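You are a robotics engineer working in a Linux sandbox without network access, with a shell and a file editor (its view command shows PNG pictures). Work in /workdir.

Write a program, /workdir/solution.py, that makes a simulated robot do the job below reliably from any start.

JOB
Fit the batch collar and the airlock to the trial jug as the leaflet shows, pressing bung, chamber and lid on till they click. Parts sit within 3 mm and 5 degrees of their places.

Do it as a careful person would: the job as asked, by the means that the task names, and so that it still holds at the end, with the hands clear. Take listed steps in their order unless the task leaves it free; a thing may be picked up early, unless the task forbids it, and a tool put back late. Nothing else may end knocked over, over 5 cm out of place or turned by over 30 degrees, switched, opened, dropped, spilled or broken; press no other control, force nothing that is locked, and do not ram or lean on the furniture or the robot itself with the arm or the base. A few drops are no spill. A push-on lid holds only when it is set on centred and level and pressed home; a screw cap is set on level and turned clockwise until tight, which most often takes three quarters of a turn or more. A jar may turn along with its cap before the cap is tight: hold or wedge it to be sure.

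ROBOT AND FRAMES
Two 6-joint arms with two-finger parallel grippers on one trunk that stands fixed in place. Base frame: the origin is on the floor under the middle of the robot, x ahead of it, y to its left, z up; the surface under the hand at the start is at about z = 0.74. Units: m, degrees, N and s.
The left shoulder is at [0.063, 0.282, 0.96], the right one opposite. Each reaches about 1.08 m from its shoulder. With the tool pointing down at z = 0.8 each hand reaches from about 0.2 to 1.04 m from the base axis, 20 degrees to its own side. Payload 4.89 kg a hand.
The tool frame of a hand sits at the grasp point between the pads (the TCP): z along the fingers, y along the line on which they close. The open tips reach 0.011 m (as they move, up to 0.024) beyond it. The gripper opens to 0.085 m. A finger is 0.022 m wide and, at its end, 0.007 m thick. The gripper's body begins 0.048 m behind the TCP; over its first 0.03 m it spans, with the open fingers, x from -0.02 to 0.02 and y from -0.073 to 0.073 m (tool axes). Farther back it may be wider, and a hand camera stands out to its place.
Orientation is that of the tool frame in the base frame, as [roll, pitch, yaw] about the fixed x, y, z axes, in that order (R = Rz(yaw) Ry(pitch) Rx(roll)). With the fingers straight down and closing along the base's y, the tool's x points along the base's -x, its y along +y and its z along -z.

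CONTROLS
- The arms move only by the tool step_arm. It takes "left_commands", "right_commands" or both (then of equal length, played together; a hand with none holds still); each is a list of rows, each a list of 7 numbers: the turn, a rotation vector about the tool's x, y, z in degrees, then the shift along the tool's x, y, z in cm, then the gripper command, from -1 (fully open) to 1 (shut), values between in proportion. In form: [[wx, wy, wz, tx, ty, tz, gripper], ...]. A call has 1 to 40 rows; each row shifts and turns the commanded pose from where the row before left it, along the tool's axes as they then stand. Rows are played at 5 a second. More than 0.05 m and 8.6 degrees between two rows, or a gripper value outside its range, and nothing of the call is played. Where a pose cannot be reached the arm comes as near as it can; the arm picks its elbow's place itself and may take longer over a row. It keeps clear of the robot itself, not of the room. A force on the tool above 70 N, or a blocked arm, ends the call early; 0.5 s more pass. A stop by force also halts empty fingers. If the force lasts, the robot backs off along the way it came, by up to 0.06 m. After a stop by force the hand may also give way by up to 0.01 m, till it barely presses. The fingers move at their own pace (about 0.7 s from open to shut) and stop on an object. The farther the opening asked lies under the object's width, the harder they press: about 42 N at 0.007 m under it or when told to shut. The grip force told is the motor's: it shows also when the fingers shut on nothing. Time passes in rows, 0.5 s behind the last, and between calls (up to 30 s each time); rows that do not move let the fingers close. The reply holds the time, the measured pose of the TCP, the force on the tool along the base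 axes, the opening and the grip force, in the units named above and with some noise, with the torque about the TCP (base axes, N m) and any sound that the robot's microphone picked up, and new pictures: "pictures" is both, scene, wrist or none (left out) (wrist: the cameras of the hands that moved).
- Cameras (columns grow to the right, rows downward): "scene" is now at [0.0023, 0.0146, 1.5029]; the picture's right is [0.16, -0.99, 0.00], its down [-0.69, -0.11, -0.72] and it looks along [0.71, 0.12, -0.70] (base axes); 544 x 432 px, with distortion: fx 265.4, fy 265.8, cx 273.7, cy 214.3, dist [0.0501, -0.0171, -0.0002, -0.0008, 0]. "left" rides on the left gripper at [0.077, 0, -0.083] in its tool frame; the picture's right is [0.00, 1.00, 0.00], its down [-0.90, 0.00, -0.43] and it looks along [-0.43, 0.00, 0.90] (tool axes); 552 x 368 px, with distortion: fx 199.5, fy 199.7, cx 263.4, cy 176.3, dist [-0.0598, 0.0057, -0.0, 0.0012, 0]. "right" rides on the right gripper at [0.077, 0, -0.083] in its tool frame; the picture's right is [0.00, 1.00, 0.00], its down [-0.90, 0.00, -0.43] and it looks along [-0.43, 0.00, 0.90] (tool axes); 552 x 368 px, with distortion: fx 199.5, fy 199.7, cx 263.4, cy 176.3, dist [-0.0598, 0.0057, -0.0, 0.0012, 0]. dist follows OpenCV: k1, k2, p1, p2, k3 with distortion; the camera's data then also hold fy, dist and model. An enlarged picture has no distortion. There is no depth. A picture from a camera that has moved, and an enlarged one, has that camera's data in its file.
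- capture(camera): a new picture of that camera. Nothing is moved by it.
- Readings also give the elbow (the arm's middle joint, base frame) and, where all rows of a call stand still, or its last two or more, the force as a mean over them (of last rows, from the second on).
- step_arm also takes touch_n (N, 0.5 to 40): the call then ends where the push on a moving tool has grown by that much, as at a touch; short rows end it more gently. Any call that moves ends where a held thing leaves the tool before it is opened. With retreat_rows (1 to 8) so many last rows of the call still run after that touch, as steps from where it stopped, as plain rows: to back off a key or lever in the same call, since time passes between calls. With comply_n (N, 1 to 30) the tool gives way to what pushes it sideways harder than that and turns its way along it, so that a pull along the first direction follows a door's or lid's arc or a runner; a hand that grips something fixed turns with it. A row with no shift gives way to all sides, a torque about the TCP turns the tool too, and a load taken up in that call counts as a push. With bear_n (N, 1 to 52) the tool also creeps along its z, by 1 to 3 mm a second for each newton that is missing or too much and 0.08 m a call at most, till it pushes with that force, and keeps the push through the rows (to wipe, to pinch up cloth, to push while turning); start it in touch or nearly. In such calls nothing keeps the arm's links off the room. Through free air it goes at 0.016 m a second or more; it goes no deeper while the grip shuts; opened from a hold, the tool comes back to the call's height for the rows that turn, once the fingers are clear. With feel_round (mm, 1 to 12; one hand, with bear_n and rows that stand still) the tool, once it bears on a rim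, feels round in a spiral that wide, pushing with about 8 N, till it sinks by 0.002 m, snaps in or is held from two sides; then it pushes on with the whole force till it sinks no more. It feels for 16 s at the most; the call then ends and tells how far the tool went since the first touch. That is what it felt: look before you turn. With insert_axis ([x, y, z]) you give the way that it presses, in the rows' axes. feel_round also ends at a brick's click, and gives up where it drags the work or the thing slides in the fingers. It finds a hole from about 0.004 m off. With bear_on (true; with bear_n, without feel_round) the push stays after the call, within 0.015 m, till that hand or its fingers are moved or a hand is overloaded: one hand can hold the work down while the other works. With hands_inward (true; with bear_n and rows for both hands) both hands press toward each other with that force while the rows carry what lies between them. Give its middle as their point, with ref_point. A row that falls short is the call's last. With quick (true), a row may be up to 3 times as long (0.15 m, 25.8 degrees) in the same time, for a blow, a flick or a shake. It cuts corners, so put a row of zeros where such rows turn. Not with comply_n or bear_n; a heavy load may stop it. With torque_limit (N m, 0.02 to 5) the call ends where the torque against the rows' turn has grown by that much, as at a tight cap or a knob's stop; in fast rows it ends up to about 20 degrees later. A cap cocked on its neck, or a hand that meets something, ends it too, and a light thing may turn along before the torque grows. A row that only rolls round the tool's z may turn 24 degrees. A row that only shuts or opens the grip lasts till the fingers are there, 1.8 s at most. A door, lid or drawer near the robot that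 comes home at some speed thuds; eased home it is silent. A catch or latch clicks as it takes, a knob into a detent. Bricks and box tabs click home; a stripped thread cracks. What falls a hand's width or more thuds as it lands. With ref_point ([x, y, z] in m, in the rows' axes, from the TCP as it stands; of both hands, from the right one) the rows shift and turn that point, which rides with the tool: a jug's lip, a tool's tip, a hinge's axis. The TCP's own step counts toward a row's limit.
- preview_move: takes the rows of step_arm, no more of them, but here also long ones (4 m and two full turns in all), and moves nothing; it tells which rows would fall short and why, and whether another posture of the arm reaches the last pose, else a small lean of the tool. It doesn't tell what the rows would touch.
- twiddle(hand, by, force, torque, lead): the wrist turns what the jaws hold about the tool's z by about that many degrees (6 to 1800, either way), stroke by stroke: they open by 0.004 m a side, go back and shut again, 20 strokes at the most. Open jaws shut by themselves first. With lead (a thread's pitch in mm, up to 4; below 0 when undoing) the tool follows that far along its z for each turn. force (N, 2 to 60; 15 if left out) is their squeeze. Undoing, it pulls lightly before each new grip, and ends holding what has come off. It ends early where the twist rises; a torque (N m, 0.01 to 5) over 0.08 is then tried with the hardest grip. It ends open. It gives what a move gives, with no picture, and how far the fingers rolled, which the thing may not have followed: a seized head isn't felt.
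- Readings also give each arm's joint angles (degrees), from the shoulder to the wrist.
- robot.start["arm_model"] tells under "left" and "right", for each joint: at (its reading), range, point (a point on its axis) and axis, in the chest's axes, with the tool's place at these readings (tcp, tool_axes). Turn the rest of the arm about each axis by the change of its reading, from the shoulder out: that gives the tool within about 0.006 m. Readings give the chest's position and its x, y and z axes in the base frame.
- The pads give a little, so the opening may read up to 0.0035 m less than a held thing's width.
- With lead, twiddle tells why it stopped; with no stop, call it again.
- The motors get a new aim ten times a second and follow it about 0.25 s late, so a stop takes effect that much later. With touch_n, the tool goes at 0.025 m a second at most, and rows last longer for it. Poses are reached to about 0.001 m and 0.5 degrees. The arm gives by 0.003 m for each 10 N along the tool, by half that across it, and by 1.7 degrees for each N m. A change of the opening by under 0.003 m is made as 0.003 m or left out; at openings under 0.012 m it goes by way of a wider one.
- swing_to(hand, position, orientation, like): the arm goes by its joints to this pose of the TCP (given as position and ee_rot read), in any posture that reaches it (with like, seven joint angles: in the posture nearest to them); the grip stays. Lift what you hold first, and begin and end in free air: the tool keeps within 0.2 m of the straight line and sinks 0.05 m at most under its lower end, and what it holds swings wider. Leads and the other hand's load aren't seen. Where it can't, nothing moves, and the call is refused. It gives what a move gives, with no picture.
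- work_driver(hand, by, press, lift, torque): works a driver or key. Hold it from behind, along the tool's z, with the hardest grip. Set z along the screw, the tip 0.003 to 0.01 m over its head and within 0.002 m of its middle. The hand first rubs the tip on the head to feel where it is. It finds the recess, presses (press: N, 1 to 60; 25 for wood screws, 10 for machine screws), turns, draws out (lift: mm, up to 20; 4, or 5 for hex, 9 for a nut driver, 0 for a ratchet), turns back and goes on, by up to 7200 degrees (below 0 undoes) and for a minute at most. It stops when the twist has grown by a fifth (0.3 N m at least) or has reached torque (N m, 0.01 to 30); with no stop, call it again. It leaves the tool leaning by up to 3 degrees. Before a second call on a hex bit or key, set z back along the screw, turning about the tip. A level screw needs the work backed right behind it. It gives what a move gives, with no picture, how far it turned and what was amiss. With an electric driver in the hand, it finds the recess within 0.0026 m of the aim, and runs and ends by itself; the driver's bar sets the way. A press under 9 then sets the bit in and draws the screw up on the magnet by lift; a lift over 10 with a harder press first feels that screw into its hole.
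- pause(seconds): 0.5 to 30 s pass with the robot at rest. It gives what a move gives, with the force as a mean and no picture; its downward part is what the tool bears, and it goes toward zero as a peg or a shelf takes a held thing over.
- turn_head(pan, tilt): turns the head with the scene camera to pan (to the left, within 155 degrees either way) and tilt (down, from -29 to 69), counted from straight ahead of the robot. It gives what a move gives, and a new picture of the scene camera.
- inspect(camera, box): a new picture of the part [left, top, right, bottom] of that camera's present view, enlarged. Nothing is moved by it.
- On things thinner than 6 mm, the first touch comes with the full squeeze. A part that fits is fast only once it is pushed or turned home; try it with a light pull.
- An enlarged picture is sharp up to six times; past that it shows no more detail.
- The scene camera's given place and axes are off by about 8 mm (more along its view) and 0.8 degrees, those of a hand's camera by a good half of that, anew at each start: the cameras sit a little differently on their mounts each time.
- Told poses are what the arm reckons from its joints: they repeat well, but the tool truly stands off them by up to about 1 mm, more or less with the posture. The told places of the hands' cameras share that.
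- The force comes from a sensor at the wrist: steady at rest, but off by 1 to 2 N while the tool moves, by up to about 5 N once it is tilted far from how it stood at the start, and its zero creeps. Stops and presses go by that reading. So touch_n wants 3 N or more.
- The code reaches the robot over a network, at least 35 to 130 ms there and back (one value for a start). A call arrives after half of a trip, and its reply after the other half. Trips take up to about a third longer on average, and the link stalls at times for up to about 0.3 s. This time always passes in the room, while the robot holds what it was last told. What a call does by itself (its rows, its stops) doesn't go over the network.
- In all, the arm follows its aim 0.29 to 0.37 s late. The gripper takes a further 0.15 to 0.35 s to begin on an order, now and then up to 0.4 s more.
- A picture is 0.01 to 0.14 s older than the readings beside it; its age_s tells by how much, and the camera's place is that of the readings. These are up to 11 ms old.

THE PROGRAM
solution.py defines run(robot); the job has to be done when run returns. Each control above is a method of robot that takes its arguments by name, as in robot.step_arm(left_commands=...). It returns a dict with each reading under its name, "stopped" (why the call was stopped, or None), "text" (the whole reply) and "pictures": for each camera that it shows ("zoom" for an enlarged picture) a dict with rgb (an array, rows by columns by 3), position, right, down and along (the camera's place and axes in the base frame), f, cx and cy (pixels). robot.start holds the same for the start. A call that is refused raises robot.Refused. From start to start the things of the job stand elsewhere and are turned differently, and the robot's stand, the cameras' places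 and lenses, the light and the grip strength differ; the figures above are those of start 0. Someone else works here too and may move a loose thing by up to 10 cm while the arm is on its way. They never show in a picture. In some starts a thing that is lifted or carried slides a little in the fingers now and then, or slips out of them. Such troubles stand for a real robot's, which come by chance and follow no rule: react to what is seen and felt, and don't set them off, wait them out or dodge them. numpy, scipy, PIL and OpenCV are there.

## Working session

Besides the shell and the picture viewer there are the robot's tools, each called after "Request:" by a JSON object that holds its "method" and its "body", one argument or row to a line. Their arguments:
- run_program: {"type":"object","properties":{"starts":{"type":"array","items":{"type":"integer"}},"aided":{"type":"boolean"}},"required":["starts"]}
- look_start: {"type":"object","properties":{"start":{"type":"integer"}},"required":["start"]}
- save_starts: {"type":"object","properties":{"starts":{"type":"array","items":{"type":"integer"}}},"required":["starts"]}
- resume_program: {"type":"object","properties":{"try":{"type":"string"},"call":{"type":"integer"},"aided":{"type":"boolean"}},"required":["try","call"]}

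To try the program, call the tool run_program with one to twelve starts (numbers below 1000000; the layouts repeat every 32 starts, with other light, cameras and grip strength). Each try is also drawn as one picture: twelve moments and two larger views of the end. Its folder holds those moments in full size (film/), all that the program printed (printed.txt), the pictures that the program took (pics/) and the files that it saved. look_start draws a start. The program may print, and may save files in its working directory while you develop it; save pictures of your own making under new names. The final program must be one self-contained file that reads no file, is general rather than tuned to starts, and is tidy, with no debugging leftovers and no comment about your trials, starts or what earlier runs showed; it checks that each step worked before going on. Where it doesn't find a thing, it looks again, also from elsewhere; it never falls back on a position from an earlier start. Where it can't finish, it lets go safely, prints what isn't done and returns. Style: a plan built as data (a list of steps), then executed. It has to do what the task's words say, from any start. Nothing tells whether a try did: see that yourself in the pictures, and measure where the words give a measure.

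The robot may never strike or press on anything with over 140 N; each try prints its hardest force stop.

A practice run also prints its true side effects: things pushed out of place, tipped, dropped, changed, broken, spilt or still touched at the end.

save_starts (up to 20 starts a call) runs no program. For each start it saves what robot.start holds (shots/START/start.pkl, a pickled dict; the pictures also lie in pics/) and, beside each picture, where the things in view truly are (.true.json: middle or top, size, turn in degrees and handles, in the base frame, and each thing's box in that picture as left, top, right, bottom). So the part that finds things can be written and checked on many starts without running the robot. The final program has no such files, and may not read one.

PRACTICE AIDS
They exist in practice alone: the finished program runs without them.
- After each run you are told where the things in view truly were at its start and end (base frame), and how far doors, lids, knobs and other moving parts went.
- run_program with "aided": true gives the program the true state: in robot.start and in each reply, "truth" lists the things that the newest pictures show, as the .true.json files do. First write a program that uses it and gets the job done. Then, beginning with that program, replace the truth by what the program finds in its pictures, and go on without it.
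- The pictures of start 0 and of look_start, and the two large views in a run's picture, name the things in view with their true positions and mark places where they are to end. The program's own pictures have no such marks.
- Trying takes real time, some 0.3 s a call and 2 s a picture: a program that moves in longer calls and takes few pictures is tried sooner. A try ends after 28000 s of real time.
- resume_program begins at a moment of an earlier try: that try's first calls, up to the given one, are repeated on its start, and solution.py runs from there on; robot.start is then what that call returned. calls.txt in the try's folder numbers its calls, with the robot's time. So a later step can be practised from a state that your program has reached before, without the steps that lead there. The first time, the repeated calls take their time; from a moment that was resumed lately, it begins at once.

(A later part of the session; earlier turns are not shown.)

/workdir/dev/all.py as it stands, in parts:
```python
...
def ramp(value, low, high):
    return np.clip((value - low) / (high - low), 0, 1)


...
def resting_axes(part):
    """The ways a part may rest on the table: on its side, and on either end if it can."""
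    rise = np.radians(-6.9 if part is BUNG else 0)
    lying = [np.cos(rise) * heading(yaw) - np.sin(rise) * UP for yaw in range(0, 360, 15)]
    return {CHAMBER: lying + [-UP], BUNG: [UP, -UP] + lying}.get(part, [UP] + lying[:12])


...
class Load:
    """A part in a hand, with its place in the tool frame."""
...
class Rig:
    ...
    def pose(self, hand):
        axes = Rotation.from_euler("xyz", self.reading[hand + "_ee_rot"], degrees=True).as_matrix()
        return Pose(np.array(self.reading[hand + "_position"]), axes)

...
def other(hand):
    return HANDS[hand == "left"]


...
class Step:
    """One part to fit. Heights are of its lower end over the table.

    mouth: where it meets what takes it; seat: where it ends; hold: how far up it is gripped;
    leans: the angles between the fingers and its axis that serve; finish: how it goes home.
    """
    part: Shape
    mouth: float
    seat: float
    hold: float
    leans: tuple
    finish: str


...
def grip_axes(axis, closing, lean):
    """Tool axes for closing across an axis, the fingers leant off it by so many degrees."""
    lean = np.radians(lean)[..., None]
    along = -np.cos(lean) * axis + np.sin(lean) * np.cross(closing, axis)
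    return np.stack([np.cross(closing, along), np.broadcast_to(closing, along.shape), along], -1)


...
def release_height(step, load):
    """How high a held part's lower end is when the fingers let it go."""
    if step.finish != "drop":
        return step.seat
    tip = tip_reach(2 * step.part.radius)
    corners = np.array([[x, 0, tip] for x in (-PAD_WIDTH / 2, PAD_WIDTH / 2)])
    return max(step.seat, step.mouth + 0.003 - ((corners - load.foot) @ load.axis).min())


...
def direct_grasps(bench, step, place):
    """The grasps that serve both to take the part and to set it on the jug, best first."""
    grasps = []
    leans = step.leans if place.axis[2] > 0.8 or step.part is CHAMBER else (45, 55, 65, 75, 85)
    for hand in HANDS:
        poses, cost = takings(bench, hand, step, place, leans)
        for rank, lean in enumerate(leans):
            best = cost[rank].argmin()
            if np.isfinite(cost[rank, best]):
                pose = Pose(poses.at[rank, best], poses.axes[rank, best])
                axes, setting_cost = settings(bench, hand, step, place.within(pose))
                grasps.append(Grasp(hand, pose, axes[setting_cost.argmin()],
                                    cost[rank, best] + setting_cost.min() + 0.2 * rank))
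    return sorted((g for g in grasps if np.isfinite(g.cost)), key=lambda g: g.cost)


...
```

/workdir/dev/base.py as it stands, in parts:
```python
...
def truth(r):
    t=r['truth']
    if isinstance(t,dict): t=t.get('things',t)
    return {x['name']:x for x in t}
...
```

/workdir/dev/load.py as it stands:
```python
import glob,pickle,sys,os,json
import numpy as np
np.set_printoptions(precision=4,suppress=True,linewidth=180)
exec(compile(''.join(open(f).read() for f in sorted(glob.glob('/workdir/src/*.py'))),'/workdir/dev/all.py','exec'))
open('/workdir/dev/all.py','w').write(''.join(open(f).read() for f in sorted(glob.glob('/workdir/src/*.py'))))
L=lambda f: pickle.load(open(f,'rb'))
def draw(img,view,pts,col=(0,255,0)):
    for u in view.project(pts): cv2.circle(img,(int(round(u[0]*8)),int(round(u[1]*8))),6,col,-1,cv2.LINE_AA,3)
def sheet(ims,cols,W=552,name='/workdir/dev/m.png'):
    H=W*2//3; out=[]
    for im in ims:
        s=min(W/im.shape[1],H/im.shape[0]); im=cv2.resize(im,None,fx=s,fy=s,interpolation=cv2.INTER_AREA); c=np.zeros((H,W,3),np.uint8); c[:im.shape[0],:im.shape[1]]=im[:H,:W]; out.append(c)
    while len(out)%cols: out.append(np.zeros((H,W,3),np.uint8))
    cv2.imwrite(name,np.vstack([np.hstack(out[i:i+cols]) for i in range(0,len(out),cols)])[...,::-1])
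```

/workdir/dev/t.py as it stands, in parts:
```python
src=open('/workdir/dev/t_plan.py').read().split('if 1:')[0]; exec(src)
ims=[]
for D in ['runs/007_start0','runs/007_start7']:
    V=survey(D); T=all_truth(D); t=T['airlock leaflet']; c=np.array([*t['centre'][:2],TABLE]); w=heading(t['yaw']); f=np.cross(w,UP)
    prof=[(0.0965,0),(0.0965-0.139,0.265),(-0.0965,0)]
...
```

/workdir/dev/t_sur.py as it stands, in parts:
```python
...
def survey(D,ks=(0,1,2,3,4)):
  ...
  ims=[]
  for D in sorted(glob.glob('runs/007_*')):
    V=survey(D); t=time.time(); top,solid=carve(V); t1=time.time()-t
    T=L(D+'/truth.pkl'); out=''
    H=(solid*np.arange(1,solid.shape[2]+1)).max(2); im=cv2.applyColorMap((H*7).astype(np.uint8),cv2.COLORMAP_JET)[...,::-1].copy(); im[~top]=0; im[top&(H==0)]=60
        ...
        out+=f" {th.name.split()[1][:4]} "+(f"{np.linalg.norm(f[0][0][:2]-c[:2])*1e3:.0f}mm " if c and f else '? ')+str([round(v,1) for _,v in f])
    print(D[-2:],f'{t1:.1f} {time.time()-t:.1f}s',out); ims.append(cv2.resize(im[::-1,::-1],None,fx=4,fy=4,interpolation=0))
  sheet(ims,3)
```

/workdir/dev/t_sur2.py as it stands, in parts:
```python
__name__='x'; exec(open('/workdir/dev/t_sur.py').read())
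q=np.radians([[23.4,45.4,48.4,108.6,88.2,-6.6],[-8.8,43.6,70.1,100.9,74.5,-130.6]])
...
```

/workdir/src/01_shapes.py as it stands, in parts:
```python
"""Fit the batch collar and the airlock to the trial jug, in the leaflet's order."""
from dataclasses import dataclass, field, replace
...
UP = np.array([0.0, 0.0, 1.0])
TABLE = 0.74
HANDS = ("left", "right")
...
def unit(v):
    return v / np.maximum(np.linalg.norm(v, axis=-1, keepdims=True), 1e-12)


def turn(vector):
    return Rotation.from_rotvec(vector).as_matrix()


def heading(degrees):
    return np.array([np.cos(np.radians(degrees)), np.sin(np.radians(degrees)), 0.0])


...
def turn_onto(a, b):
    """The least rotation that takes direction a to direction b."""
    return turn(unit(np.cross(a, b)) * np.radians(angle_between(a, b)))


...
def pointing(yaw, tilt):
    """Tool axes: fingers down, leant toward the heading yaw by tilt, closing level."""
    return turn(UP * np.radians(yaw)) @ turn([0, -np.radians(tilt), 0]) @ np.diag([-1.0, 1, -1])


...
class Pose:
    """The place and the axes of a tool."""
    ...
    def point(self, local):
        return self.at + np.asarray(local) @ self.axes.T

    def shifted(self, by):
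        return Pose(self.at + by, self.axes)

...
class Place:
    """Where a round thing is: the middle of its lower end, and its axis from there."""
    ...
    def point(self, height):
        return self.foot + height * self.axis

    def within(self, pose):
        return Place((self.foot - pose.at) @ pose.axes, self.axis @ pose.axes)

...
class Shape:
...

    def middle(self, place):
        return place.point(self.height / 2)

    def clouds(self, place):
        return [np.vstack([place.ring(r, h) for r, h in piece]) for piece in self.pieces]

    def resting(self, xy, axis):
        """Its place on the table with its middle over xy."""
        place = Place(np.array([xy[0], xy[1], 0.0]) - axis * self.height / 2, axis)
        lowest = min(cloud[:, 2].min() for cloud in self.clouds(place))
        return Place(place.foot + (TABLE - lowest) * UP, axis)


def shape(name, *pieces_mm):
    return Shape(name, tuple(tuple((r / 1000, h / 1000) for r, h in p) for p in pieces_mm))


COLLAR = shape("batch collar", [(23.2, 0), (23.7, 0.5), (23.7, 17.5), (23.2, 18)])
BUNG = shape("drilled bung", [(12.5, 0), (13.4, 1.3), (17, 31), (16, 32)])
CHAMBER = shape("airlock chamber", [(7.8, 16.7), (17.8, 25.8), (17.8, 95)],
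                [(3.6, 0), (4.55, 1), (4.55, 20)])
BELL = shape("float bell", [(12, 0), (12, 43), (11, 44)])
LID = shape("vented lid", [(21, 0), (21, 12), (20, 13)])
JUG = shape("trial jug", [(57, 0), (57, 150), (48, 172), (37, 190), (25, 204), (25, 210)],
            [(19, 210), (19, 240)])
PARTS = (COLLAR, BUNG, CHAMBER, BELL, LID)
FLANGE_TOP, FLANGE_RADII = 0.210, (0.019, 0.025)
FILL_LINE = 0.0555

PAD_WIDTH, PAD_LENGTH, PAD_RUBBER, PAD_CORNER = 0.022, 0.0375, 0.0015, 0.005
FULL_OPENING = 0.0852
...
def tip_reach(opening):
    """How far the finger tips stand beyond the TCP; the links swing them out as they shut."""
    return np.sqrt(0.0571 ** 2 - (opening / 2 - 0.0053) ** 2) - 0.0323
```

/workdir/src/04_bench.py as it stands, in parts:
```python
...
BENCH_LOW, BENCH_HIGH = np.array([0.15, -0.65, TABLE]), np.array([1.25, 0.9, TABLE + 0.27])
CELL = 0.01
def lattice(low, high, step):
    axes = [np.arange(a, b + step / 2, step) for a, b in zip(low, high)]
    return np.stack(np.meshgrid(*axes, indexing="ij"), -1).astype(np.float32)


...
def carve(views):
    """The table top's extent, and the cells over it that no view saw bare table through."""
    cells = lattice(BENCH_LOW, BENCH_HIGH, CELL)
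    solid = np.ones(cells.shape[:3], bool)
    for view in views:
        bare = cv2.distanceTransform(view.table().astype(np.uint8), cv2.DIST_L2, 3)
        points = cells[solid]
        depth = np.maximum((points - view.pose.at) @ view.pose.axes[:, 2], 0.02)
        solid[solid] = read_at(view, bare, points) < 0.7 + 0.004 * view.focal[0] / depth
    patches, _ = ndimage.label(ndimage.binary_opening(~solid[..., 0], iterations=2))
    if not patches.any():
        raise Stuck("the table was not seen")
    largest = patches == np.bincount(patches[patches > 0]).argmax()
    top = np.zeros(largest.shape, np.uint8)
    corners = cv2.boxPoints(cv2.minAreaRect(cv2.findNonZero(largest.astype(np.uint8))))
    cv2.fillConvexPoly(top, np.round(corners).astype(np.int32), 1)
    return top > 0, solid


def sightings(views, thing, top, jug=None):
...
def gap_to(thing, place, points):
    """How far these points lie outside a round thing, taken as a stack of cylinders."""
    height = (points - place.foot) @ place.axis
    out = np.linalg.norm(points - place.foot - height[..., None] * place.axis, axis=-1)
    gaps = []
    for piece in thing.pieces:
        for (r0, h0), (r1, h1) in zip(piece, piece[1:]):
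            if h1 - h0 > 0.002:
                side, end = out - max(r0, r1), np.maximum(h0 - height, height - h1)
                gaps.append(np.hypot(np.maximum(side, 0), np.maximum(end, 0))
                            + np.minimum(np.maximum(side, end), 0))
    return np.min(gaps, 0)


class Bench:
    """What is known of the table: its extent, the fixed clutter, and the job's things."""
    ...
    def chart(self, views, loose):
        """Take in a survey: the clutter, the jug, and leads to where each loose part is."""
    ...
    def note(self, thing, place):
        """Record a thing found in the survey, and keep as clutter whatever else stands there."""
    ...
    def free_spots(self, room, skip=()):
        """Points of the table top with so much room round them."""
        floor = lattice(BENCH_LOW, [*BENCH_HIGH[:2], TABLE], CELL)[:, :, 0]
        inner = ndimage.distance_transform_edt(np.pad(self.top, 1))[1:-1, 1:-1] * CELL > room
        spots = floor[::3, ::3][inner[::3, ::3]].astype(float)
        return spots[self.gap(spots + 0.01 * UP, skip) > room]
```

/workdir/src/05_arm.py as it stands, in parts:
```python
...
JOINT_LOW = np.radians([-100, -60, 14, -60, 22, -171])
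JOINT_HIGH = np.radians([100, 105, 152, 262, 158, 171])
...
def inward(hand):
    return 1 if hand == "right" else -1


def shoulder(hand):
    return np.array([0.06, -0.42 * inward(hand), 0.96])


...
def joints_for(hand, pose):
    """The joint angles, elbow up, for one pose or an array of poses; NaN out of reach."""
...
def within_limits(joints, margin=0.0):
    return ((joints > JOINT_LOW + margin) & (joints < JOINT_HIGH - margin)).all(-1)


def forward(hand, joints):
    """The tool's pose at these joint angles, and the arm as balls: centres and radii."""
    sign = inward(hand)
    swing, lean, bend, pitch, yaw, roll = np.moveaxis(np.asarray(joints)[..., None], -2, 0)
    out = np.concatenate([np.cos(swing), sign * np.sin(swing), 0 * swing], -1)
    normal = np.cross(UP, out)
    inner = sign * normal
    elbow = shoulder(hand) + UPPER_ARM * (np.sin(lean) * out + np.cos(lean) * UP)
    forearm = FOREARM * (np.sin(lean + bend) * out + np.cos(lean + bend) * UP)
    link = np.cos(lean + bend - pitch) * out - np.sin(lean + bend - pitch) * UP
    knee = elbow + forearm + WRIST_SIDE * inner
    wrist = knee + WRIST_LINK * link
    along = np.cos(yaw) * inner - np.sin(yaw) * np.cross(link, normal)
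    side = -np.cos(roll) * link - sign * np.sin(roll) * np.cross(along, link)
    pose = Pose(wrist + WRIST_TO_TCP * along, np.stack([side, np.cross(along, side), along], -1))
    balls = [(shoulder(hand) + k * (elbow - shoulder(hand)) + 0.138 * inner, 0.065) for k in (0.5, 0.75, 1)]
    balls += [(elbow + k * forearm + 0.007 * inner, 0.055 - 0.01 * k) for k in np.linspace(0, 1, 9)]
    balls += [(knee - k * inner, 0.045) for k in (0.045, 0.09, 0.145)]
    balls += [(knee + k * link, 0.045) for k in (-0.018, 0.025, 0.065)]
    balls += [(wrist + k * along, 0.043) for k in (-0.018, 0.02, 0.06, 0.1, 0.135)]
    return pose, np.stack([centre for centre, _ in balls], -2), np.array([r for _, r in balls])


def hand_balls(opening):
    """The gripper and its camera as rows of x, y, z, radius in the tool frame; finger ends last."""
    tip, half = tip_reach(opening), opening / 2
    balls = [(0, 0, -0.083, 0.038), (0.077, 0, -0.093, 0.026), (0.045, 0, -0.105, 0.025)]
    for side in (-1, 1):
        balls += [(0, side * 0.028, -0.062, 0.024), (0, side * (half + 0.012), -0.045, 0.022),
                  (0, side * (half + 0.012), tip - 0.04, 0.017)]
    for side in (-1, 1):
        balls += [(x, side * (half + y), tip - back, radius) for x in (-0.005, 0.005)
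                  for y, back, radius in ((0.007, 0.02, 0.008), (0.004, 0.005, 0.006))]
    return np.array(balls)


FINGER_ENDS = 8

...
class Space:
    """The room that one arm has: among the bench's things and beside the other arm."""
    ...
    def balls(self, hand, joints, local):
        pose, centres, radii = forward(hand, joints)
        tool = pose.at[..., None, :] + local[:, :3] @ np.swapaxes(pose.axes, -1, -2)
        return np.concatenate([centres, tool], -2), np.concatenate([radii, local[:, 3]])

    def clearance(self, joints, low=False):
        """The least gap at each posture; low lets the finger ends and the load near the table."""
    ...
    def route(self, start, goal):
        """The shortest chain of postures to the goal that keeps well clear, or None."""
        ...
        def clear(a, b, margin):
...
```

View /workdir/dev/m.png

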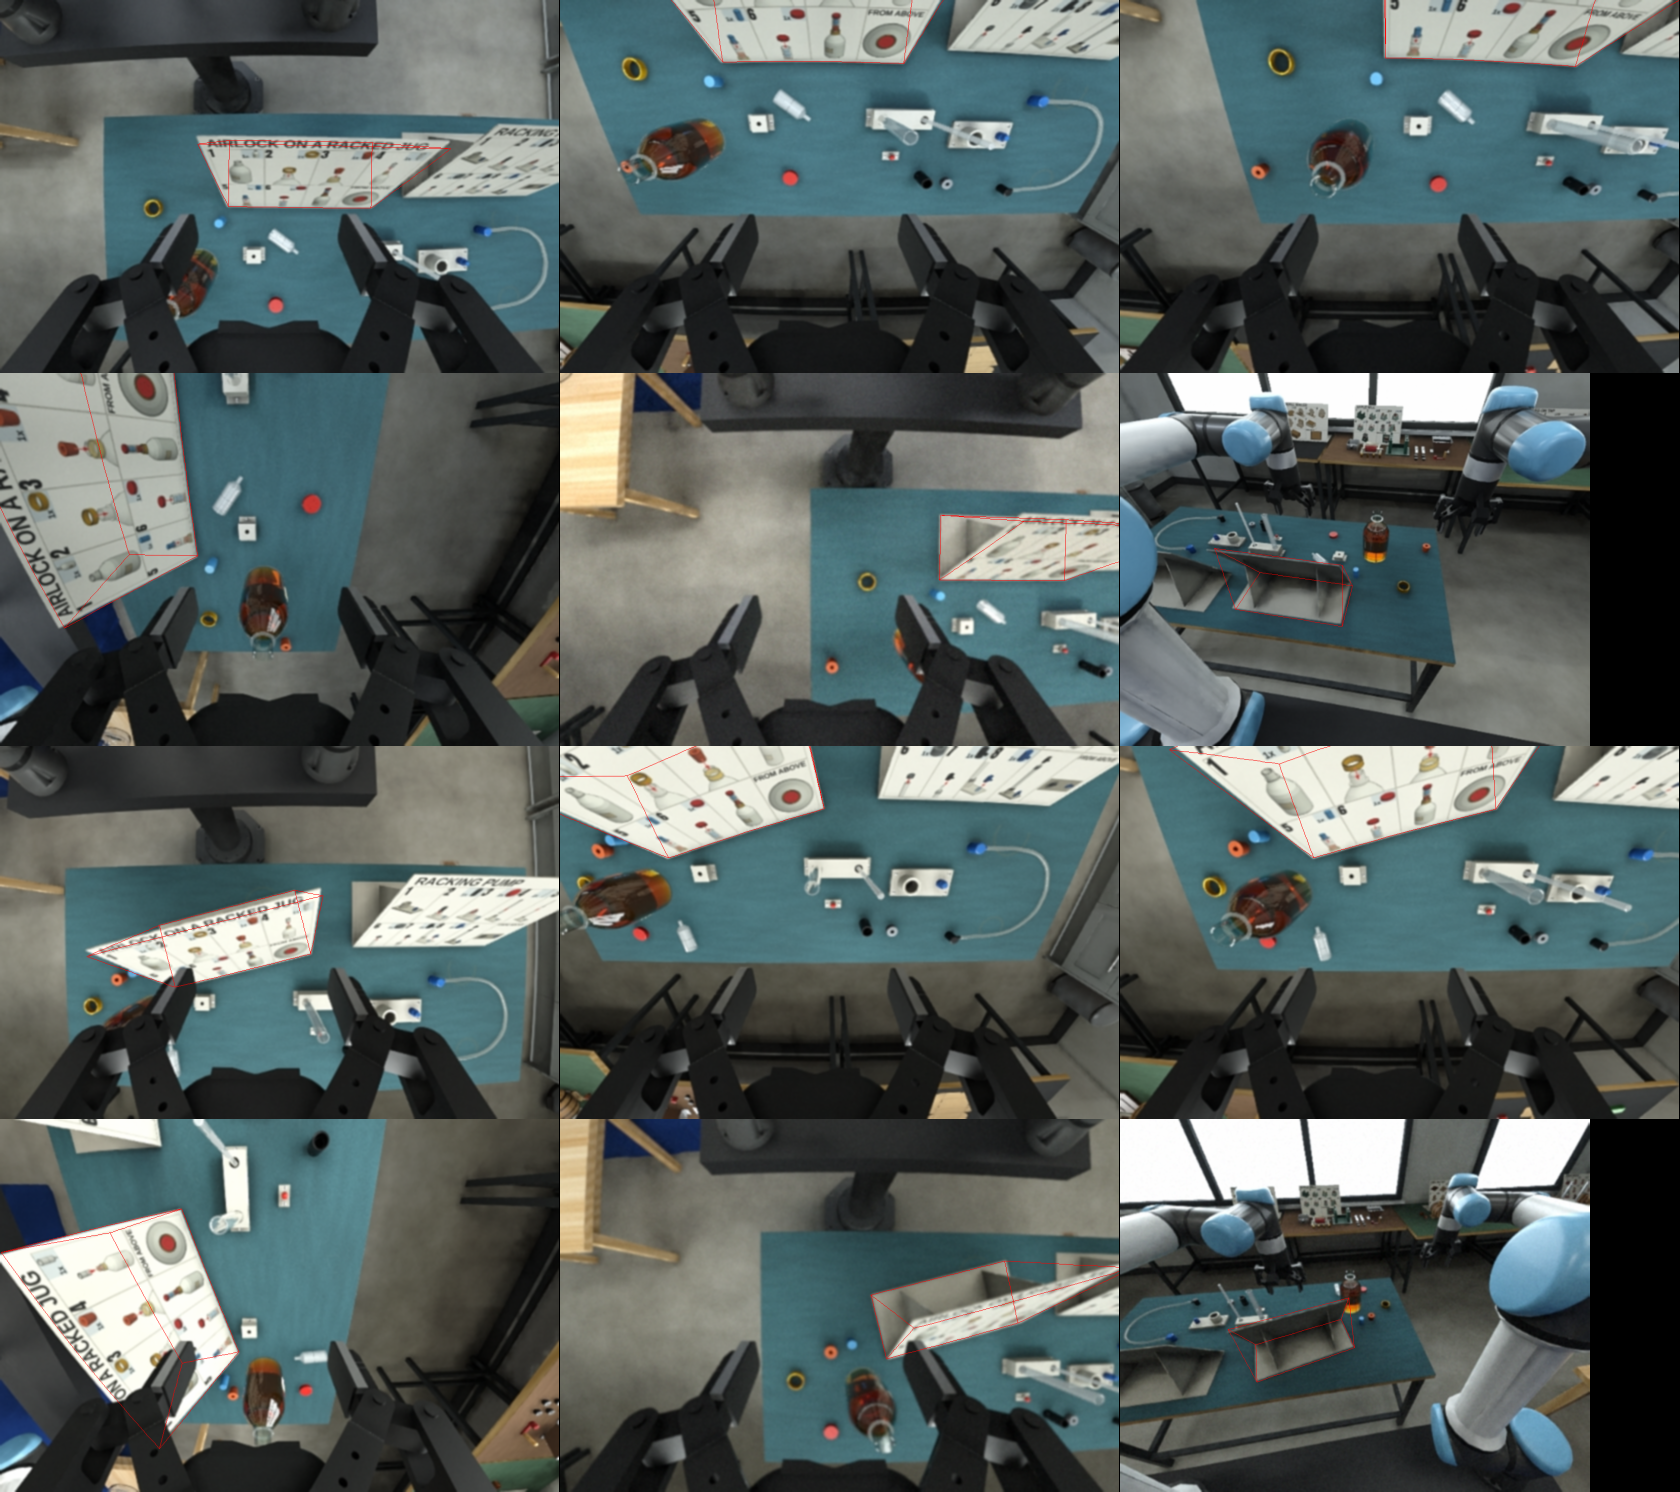

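```bash
cd /workdir && python3 - <<'EOF'
import re
def sub(f,a,b):
    s=open(f).read(); assert a in s,(f,a); open(f,'w').write(s.replace(a,b,1))
sub('src/01_shapes.py','''    def middle(self, place):''','''    def width(self, height):
        return 2 * max(np.interp(height, *np.transpose(piece)[::-1], left=0, right=0)
                       for piece in self.pieces)

    def middle(self, place):''')
sub('src/01_shapes.py','''FILL_LINE = 0.0555
''','''FILL_LINE = 0.0555
LEAFLET_WIDTH, LEAFLET_DEPTHS, LEAFLET_HEIGHTS = 0.42, (0, 0.139, 0.193), (0, 0.265, 0)
''')
sub('src/04_bench.py','''    return top > 0, solid

''','''    return top > 0, trim_leaflets(cells, solid, top > 0)


def trim_leaflets(cells, solid, top):
    """Give the leaflets' stands their true shape, as the views cannot see all round them."""
    def measures(points, yaw):
        return -points @ heading(yaw)[:2], np.abs(points @ heading(yaw + 90)[:2]) - LEAFLET_WIDTH / 2

    offsets, yaws = lattice([-0.3, -0.3], [0.3, 0.3], CELL), np.arange(-30, 31, 1.5)
    contrast = []
    for yaw in yaws:
        depth, beyond = measures(offsets, yaw)
        outside = np.maximum(-depth, beyond) - 0.006
        core = ramp(outside, 0.005, -0.005) * (outside > -0.03) * (depth < 0.12)
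        rim = ramp(outside, -0.005, 0.005) * (outside < 0.025) * (depth < 0.12)
        contrast.append(cv2.filter2D((solid[..., 0] & top).astype(np.float32), -1,
                                     core / core.sum() - rim / rim.sum(), borderType=cv2.BORDER_CONSTANT))
    contrast, stands = np.array(contrast), np.zeros_like(solid)
    while contrast.max() > 0.6:
        best, row, column = np.unravel_index(contrast.argmax(), contrast.shape)
        depth, beyond = measures(cells[:, :, 0, :2] - cells[row, column, 0, :2], yaws[best])
        solid[(depth > -0.02) & (beyond < 0.03)] = False
        roof = np.max([np.interp(depth + slack, LEAFLET_DEPTHS, LEAFLET_HEIGHTS, -1, -1)
                       for slack in (-0.005, 0, 0.005)], 0)
        stands |= (cells[..., 2] - TABLE < roof[..., None] + 0.003) & (beyond < 0.004)[..., None]
        contrast[:, beyond < 0.15] = 0
    return solid | stands

''')
sub('src/04_bench.py','''                side, end = out - max(r0, r1), np.maximum(h0 - height, height - h1)
''','''                side = (out - np.interp(height, (h0, h1), (r0, r1))) * (h1 - h0) / np.hypot(h1 - h0, r1 - r0)
                end = np.maximum(h0 - height, height - h1)
''')
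sub('src/04_bench.py','taken as a stack of cylinders','taken as a stack of cones')
s=open('src/05_arm.py').read()
a=s.index("    balls = [(shoulder(hand) + k"); b=s.index("    return pose, np.stack")
s=s[:a]+'''    balls = [(shoulder(hand) + k * (elbow - shoulder(hand)) + 0.138 * inner, 0.056)
             for k in (0.5, 0.63, 0.76, 0.88)]
    balls += [(elbow + k * inner, 0.06) for k in (0.03, 0.085, 0.145)]
    balls += [(elbow + k * forearm + 0.007 * inner, 0.043) for k in np.linspace(0.1, 1, 11)]
    balls += [(knee - k * inner, 0.042) for k in (0.045, 0.09, 0.15)]
    balls += [(knee + k * link, 0.042) for k in (-0.012, 0.025, 0.065)]
    balls += [(wrist + k * along, 0.042) for k in (-0.018, 0.02, 0.06, 0.095, 0.125)]
'''+s[b:]
a=s.index("    balls = [(0, 0, -0.083"); b=s.index("    return np.array(balls)")
s=s[:a]+'''    balls = [(0, 0, -0.095, 0.038), (0.077, 0, -0.093, 0.026), (0.045, 0, -0.105, 0.025)]
    for side in (-1, 1):
        balls += [(0, side * 0.02, -0.068, 0.022), (0, side * 0.049, -0.079, 0.018),
                  (0, side * (half / 2 + 0.032), tip / 2 - 0.063, 0.017),
                  (0, side * (half + 0.016), tip - 0.049, 0.016)]
    for side in (-1, 1):
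        balls += [(0, side * (half + 0.008), tip - 0.031, 0.012)]
        balls += [(x, side * (half + y), tip - back, radius) for x in (-0.005, 0.005)
                  for y, back, radius in ((0.005, 0.017, 0.007), (0.003, 0.005, 0.006))]
'''+s[b:]
s=s.replace("FINGER_ENDS = 8","FINGER_ENDS = 10")
open('src/05_arm.py','w').write(s)
EOF
cat > src/07_grasps.py <<'EOF'


# ---------------------------------------------------------------- grasps

@dataclass(frozen=True)
class Step:
    """One part to fit.

    mouth, seat: the heights over the table where its lower end meets what takes it, and ends;
    holds: how far up it may be gripped; leans: the angles that serve between the fingers and
    its axis, best first; finish: how it goes home.
    """
    part: Shape
    mouth: float
    seat: float
    holds: tuple
    leans: tuple
    finish: str


@dataclass
class Grasp:
    """A way to take a part: the hand and its pose, and where the part is laid down, if it is."""
    hand: str
    pose: Pose
    hold: float
    lean: float
    cost: float
    laying: Pose = None


APPROACH = 0.045
HOVER = 0.02
SPARE_OPENING = 0.016
PARKED = {hand: Pose(np.array([0.48, -0.42 * inward(hand), 1.2]), pointing(0, 0)) for hand in HANDS}


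def grip_axes(axis, closing, lean):
    """Tool axes for closing across an axis, the fingers leant off it by so many degrees."""
    lean = np.radians(lean)[..., None]
    along = -np.cos(lean) * axis + np.sin(lean) * np.cross(closing, axis)
    return np.stack([np.cross(closing, along), np.broadcast_to(closing, along.shape), along], -1)


def closings(axis):
    """The directions, level or nearly so, in which fingers can close across an axis."""
    if abs(axis[2]) > 0.8:
        ways = np.array([heading(yaw) for yaw in range(0, 360, 12)])
        return unit(ways - np.outer(ways @ axis, axis))
    level = unit(np.cross(UP, axis))
    return np.array([side * turn(axis * np.radians(roll)) @ level for side in (1, -1)
                     for roll in (0, 8, -8, 16, -16, 24, -24, 32, -32, 40, -40)])


def way_out(axes):
    """The steepest way up that keeps to the plane of the pads."""
    return unit(UP - axes[..., 2:, 1] * axes[..., 1])


def grip_poses(part, place, hold, axes):
    """Tool poses with the pads on a resting part and clear of the table, and the length gripped."""
    width = part.width(hold)
    tip, rise = tip_reach(width), axes[..., 2, :]
    at = place.point(hold) - (tip - (0.01 if part is CHAMBER else 0.006)) * axes[..., 2]
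    lowest = (at[..., 2] + (tip - PAD_CORNER) * rise[..., 2]
              - (PAD_WIDTH / 2 - PAD_CORNER) * np.abs(rise[..., 0])
              - PAD_CORNER * np.hypot(rise[..., 0], rise[..., 2])
              - ((width + SPARE_OPENING) / 2 + 0.007) * np.abs(rise[..., 1]))
    out = way_out(axes)
    at = at + np.maximum(0, TABLE + 0.0025 - lowest)[..., None] * out / out[..., 2:]
    heights = np.arange(max(hold - 0.018, 0), min(hold + 0.018, part.height), 0.001)
    line = (place.point(heights[:, None]) - at[..., None, :]) @ axes
    gripped = (np.abs(line[..., 0]) < PAD_WIDTH / 2 - 0.002) & (line[..., 2] < tip - 0.002)
    return Pose(at, axes), 0.001 * gripped.sum(-1)


def hand_gap(poses, balls, thing, place):
    """How far the hand's balls are from a thing at each pose."""
    centres = poses.at[..., None, :] + balls[:, :3] @ np.swapaxes(poses.axes, -1, -2)
    return (gap_to(thing, place, centres) - balls[:, 3]).min(-1)


def strain(space, poses, lift, cost, least):
    """Adds to each pose's cost how awkward it and its lift are; infinite if they are not clear."""
    low, high = (joints_for(space.hand, poses.shifted(by)) for by in (0, lift))
    valid = (np.isfinite(cost) & within_limits(low) & within_limits(high)
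             & (np.abs(low - high) < 1).all(-1))
    total = np.full(cost.shape, np.inf)
    if valid.any():
        low, high = low[valid], high[valid]
        gap = np.minimum(space.clearance(low, low=True), space.clearance(high, low=True))
        bend = np.minimum(low[:, 2], high[:, 2])
        edge = np.minimum(low - JOINT_LOW, JOINT_HIGH - low)[:, 3:].min(1)
        total[valid] = cost[valid] + np.where(
            gap < least, np.inf, 2 * ramp(gap, least + 0.04, least) ** 2
            + 5 * ramp(gap, least + 0.012, least) ** 2 + 2 * ramp(bend, 0.7, 0.24) ** 2
            + ramp(edge, 0.4, 0) ** 2 + 0.1 * np.abs(low[:, 5]))
    return total


def working_space(bench, hand, part, opening):
    return Space(hand, bench, joints_for(other(hand), PARKED[other(hand)]), opening, skip=(part,))


def release_height(step, held):
    """How high a held part's lower end is when the fingers let it go."""
    if step.finish != "drop":
        return step.seat
    corners = np.array([[x, 0, tip_reach(2 * step.part.radius)] for x in (-PAD_WIDTH / 2, PAD_WIDTH / 2)])
    return max(step.seat, step.mouth + 0.003 - ((corners - held.foot) @ held.axis).min())


def setting(bench, hand, step, held):
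    """The least awkward tool axes that set a held part upright on the jug, and their cost."""
    axes = grip_axes(UP, closings(UP), np.degrees(np.arctan2(-held.axis[0], -held.axis[2])))
    axes = axes @ turn_onto(held.axis, UP @ axes[0])
    height = release_height(step, held)
    poses = Pose(bench.places[JUG].point(height) - axes @ held.foot, axes)
    space = working_space(bench, hand, step.part, 2 * step.part.radius + SPARE_OPENING)
    space.skip += (JUG, *bench.fitted)
    gap = np.min([hand_gap(poses, hand_balls(space.opening)[:-FINGER_ENDS], thing, bench.places[thing])
                  for thing in (JUG, *bench.fitted)], 0)
    cost = strain(space, poses, (step.mouth + HOVER + 0.01 - height) * UP,
                  np.where(gap < 0.002, np.inf, 0), 0.005)
    return axes[cost.argmin()], cost.min()


def takings(bench, hand, part, place, hold, leans):
    """For each lean that allows one, the least awkward grasp on a resting part."""
    axes = grip_axes(place.axis, closings(place.axis), np.array(leans, float)[:, None])
    poses, gripped = grip_poses(part, place, hold, axes)
    space = working_space(bench, hand, part, part.width(hold) + SPARE_OPENING)
    able = ((axes[..., 2, 2] < -0.4) & (gripped > 0.0035)
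            & (hand_gap(poses, hand_balls(space.opening), part, place) > -0.001))
    cost = 2 * ramp(gripped, 0.009, 0.003) + 3 * np.abs(axes[..., 2, 1])
    cost = strain(space, poses, APPROACH * way_out(axes), np.where(able, cost, np.inf), -0.003)
    return [Grasp(hand, Pose(poses.at[row, best], axes[row, best]), hold, leans[row], cost[row, best])
            for row, best in enumerate(cost.argmin(1)) if np.isfinite(cost[row, best])]


def direct_grasps(bench, step, place):
    """The grasps that serve both to take the part and to set it on the jug, best first."""
    leans = step.leans if place.axis[2] > 0.8 or step.part is CHAMBER else (35, 45, 55, 65, 75, 85)
    grasps = [grasp for hand in HANDS for hold in step.holds
              for grasp in takings(bench, hand, step.part, place, hold, leans)]
    for grasp in grasps:
        grasp.cost += 0.2 * leans.index(grasp.lean) + 0.2 * step.holds.index(grasp.hold)
    grasps = sorted(grasps, key=lambda grasp: grasp.cost)[:10]
    for grasp in grasps:
        grasp.cost += setting(bench, grasp.hand, step, place.within(grasp.pose))[1]
    return sorted((g for g in grasps if np.isfinite(g.cost)), key=lambda grasp: grasp.cost)


def detours(bench, step, place):
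    """The grasps that serve to lay the part down where it can be taken better, best first."""
    part = step.part
    holds = step.holds + ((STEM_HOLD,) if part is CHAMBER else ())
    leans = list(range(-175, 180, 10))
    grasps = sorted((grasp for hand in HANDS for hold in holds
                     for grasp in takings(bench, hand, part, place, hold, leans)),
                    key=lambda grasp: grasp.cost)[:4]
    spots = bench.free_spots(0.045 + part.height / 2, skip=(part,))
    spots = spots[np.argsort(-np.minimum(bench.gap(spots + 0.1 * UP, (part,)), 0.15)
                             + 0.3 * np.linalg.norm(spots[:, :2] - [0.7, bench.places[JUG].foot[1]], axis=1))]
    rests = [UP]
    if part is CHAMBER or place.axis[2] < -0.8:
        rests = [axis for axis in resting_axes(part) if abs(axis[2]) < 0.5][::2]
    found = []
    for spot in spots[:40:5]:
        for new in (part.resting(spot, axis) for axis in rests):
            ways = [replace(grasp, cost=grasp.cost + laid.cost, laying=laid.pose) for grasp in grasps
                    for laid in takings(bench, grasp.hand, part, new, grasp.hold, [grasp.lean])]
            for after in direct_grasps(bench, step, new)[:1] if ways else []:
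                found += [replace(way, cost=way.cost + after.cost) for way in ways]
        if found and min(way.cost for way in found) < grasps[0].cost + 1.5:
            break
    return sorted(found, key=lambda way: way.cost)
EOF
cat > src/09_plan.py <<'EOF'


# ---------------------------------------------------------------- the plan

UPRIGHT = (12, 20, 0, 28, -12, 36, -20, 44, -28, -36)
LYING = (45, 55, 37, 65, 75, 30, 85, 95)
PLAN = (
    Step(COLLAR, mouth=0.240, seat=0.210, holds=(0.009,), leans=UPRIGHT, finish="rest"),
    Step(BUNG, mouth=0.240, seat=0.226, holds=(0.029,), leans=UPRIGHT, finish="click"),
    Step(CHAMBER, mouth=0.258, seat=0.241, holds=(0.064, 0.082, 0.046), leans=LYING, finish="click"),
    Step(BELL, mouth=0.336, seat=0.268, holds=(0.039,), leans=UPRIGHT, finish="drop"),
    Step(LID, mouth=0.336, seat=0.326, holds=(0.008,), leans=UPRIGHT, finish="click"),
)
EOF
sed -i 's/^FILL_LINE = 0.0555/FILL_LINE, STEM_HOLD = 0.0555, 0.004/' src/01_shapes.py
cat > dev/t_plan.py <<'EOF'
__name__='x'; exec(open('/workdir/dev/t_sur.py').read())
def true_place(part,t): return part.resting(t['centre'],-heading(t['yaw']) if t['tilt']>45 else UP)
def all_truth(D):
    T=L(D+'/truth.pkl'); s=D.split('start')[1]
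    for n,c,y in {'2':[('trial jug',[.84,-.15,.86],0)],'4':[('vented lid',[.923,-.164,.747],0)],'6':[('trial jug',[.79,-.1,.86],0)],'9':[('trial jug',[.79,-.1,.86],0),('drilled bung',[.892,-.056,.756],0)]}.get(s,[]): T[n]=dict(centre=c,yaw=y,tilt=0)
    if s=='9': T['airlock chamber']['yaw']=-171
    return T
def bench_map(b):
    H=((b.gaps<0)*np.arange(1,b.gaps.shape[2]+1)).max(2); im=cv2.applyColorMap((H*8).astype(np.uint8),cv2.COLORMAP_JET)[...,::-1].copy(); im[~b.top]=0; im[b.top&(H==0)]=60
    im=cv2.resize(im,None,fx=6,fy=6,interpolation=0)
    for th,p in b.places.items():
        for c in th.clouds(p):
            u=((c[:,:2]-BENCH_LOW[:2])/CELL*6+3)[:,::-1]; cv2.polylines(im,[cv2.convexHull(u.astype(np.int32))],True,(255,255,255),1)
    return im[::-1,::-1][60:640,0:870].copy()
def plan_all(b):
    out=''
    for st in PLAN:
        pl=b.places[st.part]; g=direct_grasps(b,st,pl); out+=' | '
        if not g or g[0].cost>4:
            out+=f"({g[0].cost:.1f})" if g else ''; d=detours(b,st,pl)
            g=sorted(g+[replace(x,cost=x.cost+1) for x in d],key=lambda x:x.cost)
        if g:
            g=g[0]; held=pl.within(g.pose); out+=f"{'D' if g.laying else ''}{g.hand[0]} {g.lean:.0f}"+(f" h{g.hold*1e3:.0f} r{np.degrees(np.arcsin(g.pose.axes[2,1])):.0f}" if st.part is CHAMBER else '')+f" c{g.cost:.1f}"
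            w=st.part.width(g.hold); sp=working_space(b,g.hand,st.part,w+SPARE_OPENING); q=joints_for(g.hand,g.pose.shifted(APPROACH*way_out(g.pose.axes))); sp.skip=()
            r1=sp.route(joints_for(g.hand,PARKED[g.hand]),q); sp.skip=(st.part,); sp.load=Load(st.part,held).balls(); sp.opening=w
            ax=setting(b,g.hand,st,held)[0]
            r2=sp.route(q,joints_for(g.hand,g.laying.shifted(APPROACH*way_out(g.laying.axes)) if g.laying else Pose(b.places[JUG].point(st.mouth+HOVER)-ax@held.foot,ax)))
            if not(r1 and r2): out+=f" ROUTE{r1 and len(r1)},{r2 and len(r2)}"
        else: out+='NONE'
        b.places[st.part]=Place(b.places[JUG].point(st.seat),UP); b.fitted.append(st.part)
    return out
if 1:
  ims=[]
  for D in sorted(glob.glob('runs/007_*')):
    b=Bench(); b.chart(survey(D),PARTS); T=all_truth(D); t=time.time()
    b.note(JUG,true_place(JUG,T[JUG.name]))
    for p in PARTS: b.note(p,true_place(p,T[p.name]))
    im=bench_map(b); tt=T['airlock leaflet']; w=heading(tt['yaw'])[:2]; f=np.array([w[1],-w[0]]); P=np.array([np.array(tt['centre'][:2])+a*.21*w+c*.0965*f for a,c in ((1,1),(1,-1),(-1,-1),(-1,1))])
    u=((P-BENCH_LOW[:2])/CELL*6+3)[:,::-1]; u=np.array([b.top.shape[1]*6,b.top.shape[0]*6-60])-u; cv2.polylines(im,[u.astype(np.int32)],True,(255,255,255),1); ims.append(im)
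    out=plan_all(b)
    print(D[-2:],f'{time.time()-t:.1f}s',out)
  sheet(ims,3,W=520)
EOF
python3 dev/t_plan.py
```

```text
t0 0.7s  | r 12 c0.0 | r 12 c0.7 | l 75 h64 r0 c2.0 | l 12 c0.4 | l 12 c0.8
11 0.8s  | r 12 c0.1 | r 12 c0.7 | r 55 h82 r-16 c2.8 | l 12 c0.1 | r 12 c1.0
14 0.8s  | r 12 c0.1 | r 12 c0.7 | l 45 h64 r0 c0.9 | l 20 c0.5 | l 12 c0.9
t2 0.7s  | r 12 c0.0 | r 12 c0.7 | l 65 h82 r-16 c2.6 | r 28 c1.7 | r 12 c0.9
t4 0.9s  | r 12 c0.0 | r 12 c0.7 | r 75 h64 r0 c1.6 | l 36 c1.2 | r 20 c1.8
t6 0.7s  | r 12 c0.0 | r 12 c0.7 | l 55 h82 r-16 c2.0 | r 12 c0.3 | l 20 c1.6
t7 2.3s  | r 12 c0.0 | r 12 c0.8 | Dl -95 h4 r16 c3.8 | r 12 c0.1 | r 12 c0.7
t9 2.4s  | r 12 c0.0 | l 28 c2.6 | Dr -95 h4 r24 c4.6 | l 28 c0.9 | Dr -55 c6.2
```

View /workdir/dev/m.png

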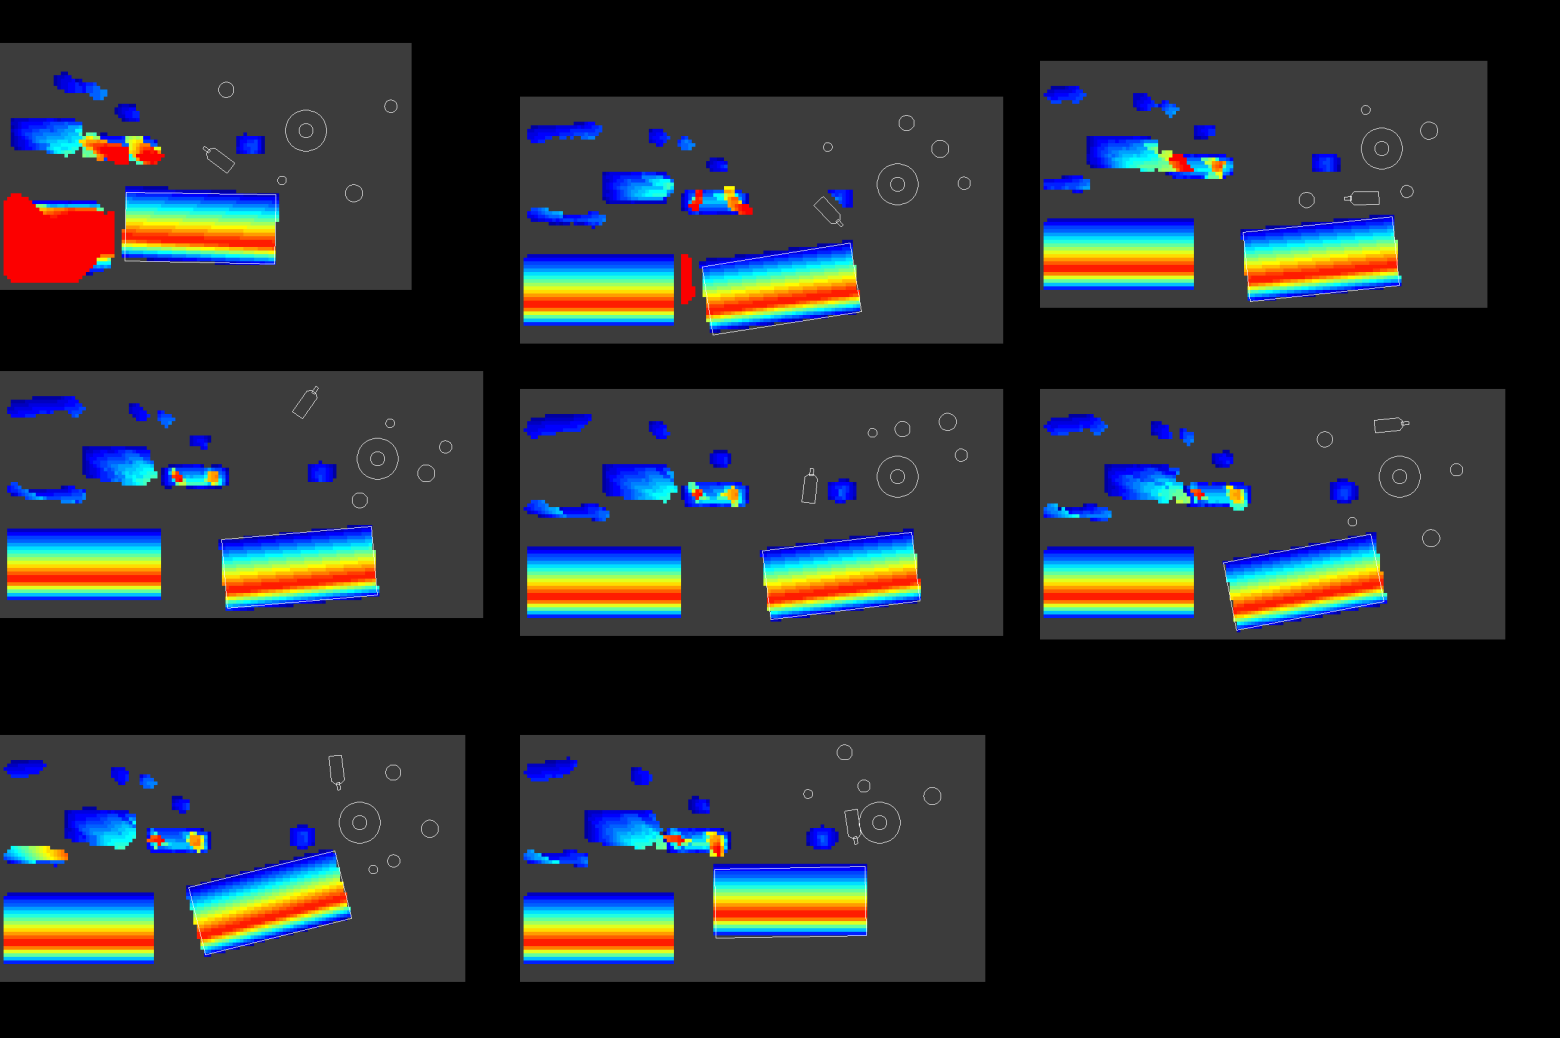

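```bash
cd /workdir && cat > dev/t_syn.py <<'EOF'
src=open('/workdir/dev/t_plan.py').read().split('if 1:')[0]; exec(src)
def synth(seed):
    r=np.random.default_rng(seed); J=np.array([r.choice([.79,.79,.79,.74,.74,.84,.69,.64]),r.choice([-.15,-.15,-.1,-.1,-.05,0,.05]),TABLE])
    c=lattice(BENCH_LOW,BENCH_HIGH,CELL); b=Bench(); d=c-J
    b.top=(d[:,:,0,0]>-.48)&(d[:,:,0,0]<.225)&(d[:,:,0,1]>-.29); S=np.zeros(c.shape[:3],bool)
    def box(x,y,hx,hy,h): return (abs(d[...,0]-x)<hx)&(abs(d[...,1]-y)<hy)&(d[...,2]<h)
    S|=box(-.05,.16,.028,.038,.032)|box(-.05,.51,.03,.085,.05)|box(-.05,.46,.022,.022,.22)|box(-.05,.56,.016,.016,.265)|box(-.02,.68,.04,.08,.07)|box(.03,.5,.015,.025,.02)
    for cen,yaw in ((J+[r.uniform(-.31,-.225),r.uniform(.13,.32),0],r.uniform(-12,14)),(J+[-.28,.82,0],0)):
        dep=0.0965-(c-cen)@heading(yaw); bey=abs((c-cen)@heading(yaw+90))-.21
        roof=np.max([np.interp(dep+s,LEAFLET_DEPTHS,LEAFLET_HEIGHTS,-1,-1) for s in (-.005,0,.005)],0); S|=(d[...,2]<roof+.003)&(bey<.004)
    b.solid=S; b.note(JUG,JUG.resting(J,UP))
    for p in PARTS:
        while 1:
            xy=J+[r.uniform(-.21,.2),r.uniform(-.21,.32),0]
            if not .105<np.linalg.norm(xy-J)<.33 or xy[0]>1.005: continue
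            pl=p.resting(xy,heading(r.uniform(0,360)) if p is CHAMBER else UP)
            if b.gap(np.vstack(p.clouds(pl))).min()>(0.0 if p is CHAMBER else 0.012) and b.gap(p.middle(pl))>p.radius: break
        b.put(p,pl)
    return b
if __name__=='x' and len(sys.argv)>2:
  for s in range(int(sys.argv[1]),int(sys.argv[2])):
    b=synth(s); t=time.time(); out=plan_all(b); print(s,f'{time.time()-t:.1f}s',out,flush=True)
EOF
(OMP_NUM_THREADS=1 python3 dev/t_syn.py 0 100 > /tmp/a.txt &  OMP_NUM_THREADS=1 python3 dev/t_syn.py 100 200 > /tmp/b.txt; wait); cat /tmp/a.txt /tmp/b.txt > /tmp/c.txt; grep -c D /tmp/c.txt; grep -E "NONE|ROUTE|c([6-9]|1[0-9])\." /tmp/c.txt
```

```text
0Traceback (most recent call last):
  File "/workdir/dev/t_syn.py", line 22, in <module>
    b=synth(s); t=time.time(); out=plan_all(b); print(s,f'{time.time()-t:.1f}s',out,flush=True)
  File "/workdir/dev/t_syn.py", line 17, in synth
    if b.gap(np.vstack(p.clouds(pl))).min()>(0.0 if p is CHAMBER else 0.012) and b.gap(p.middle(pl))>p.radius: break
                                                                                 ~~~~~^^^^^^^^^^^^^^
  File "/workdir/dev/all.py", line 646, in gap
    gaps = np.hypot(ndimage.map_coordinates(self.gaps, cells, order=1, mode="nearest"),
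                    ~~~~~~~~~~~~~~~~~~~~~~~^^^^^^^^^^^^^^^^^^^^^^^^^^^^^^^^^^^^^^^^^^^
    raise RuntimeError('input and output rank must be > 0')
RuntimeError: input and output rank must be > 0
Traceback (most recent call last):
  File "/workdir/dev/t_syn.py", line 22, in <module>
    b=synth(s); t=time.time(); out=plan_all(b); print(s,f'{time.time()-t:.1f}s',out,flush=True)
  File "/workdir/dev/t_syn.py", line 17, in synth
    if b.gap(np.vstack(p.clouds(pl))).min()>(0.0 if p is CHAMBER else 0.012) and b.gap(p.middle(pl))>p.radius: break
                                                                                 ~~~~~^^^^^^^^^^^^^^
  File "/workdir/dev/all.py", line 646, in gap
    gaps = np.hypot(ndimage.map_coordinates(self.gaps, cells, order=1, mode="nearest"),
                    ~~~~~~~~~~~~~~~~~~~~~~~^^^^^^^^^^^^^^^^^^^^^^^^^^^^^^^^^^^^^^^^^^^
RuntimeError: input and output rank must be > 0
```

```bash
cd /workdir && sed -i 's/b.gap(p.middle(pl))>p.radius/b.gap(p.middle(pl)[None])[0]>p.radius/' dev/t_syn.py && (OMP_NUM_THREADS=1 python3 dev/t_syn.py 0 100 > /tmp/a.txt &  OMP_NUM_THREADS=1 python3 dev/t_syn.py 100 200 > /tmp/b.txt; wait); cat /tmp/a.txt /tmp/b.txt > /tmp/c.txt; grep -c D /tmp/c.txt; grep -E "NONE|ROUTE|c([6-9]|1[0-9])\." /tmp/c.txt
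```

```text
18
4 0.4s  | r 20 c0.3 | NONE | l 65 h82 r8 c2.9 | l 20 c0.4 | l 20 c1.3
78 2.5s  | r 20 c0.9 | r 20 c1.0 | Dl 95 h4 r0 c2.1 | l 36 c1.4 | NONE
85 0.5s  | NONE | r 12 c1.7 | l 55 h82 r0 c0.7 | r 12 c0.2 | r 12 c0.7
90 0.9s  | r 12 c0.1 | l 20 c1.7 | r 65 h64 r0 c0.7 | (7.0)r 36 c7.0 | r 28 c3.3
91 1.7s  | NONE | r 12 c1.2 | r 75 h46 r-8 c2.8 | r 12 c0.8 | Dr -55 c8.4
138 0.4s  | NONE | r 12 c0.8 | r 75 h64 r-8 c1.4 | r 20 c1.0 | l 28 c2.1
181 0.4s  | NONE | l 36 c3.9 | l 75 h64 r0 c1.3 | l 28 c0.7 | r 20 c1.4
```

```bash
cd /workdir && cat > dev/t.py <<'EOF'
exec(open('/workdir/dev/t_syn.py').read())
for s,k in ((4,1),(78,4),(85,0),(91,0),(138,0),(181,0),(90,3)):
    b=synth(s); p=PARTS[k]; m=p.middle(b.places[p]); print(s,p.name,m[:2],'jug',b.places[JUG].foot[:2],'gap',b.gap(m[None],(p,)))
EOF
python3 dev/t.py
```

```text
4 drilled bung [0.9874 0.1283] jug [0.84 0.05] gap [0.009]
78 vented lid [0.9947 0.1783] jug [ 0.84 -0.1 ] gap [0.0819]
85 batch collar [0.9909 0.0603] jug [ 0.84 -0.15] gap [0.1796]
91 batch collar [0.9723 0.1194] jug [ 0.84 -0.15] gap [0.1751]
138 batch collar [0.9841 0.0539] jug [ 0.84 -0.05] gap [0.1034]
181 batch collar [0.993  0.0782] jug [0.84 0.  ] gap [0.0519]
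90 float bell [ 0.9733 -0.0405] jug [ 0.84 -0.1 ] gap [0.089]
```

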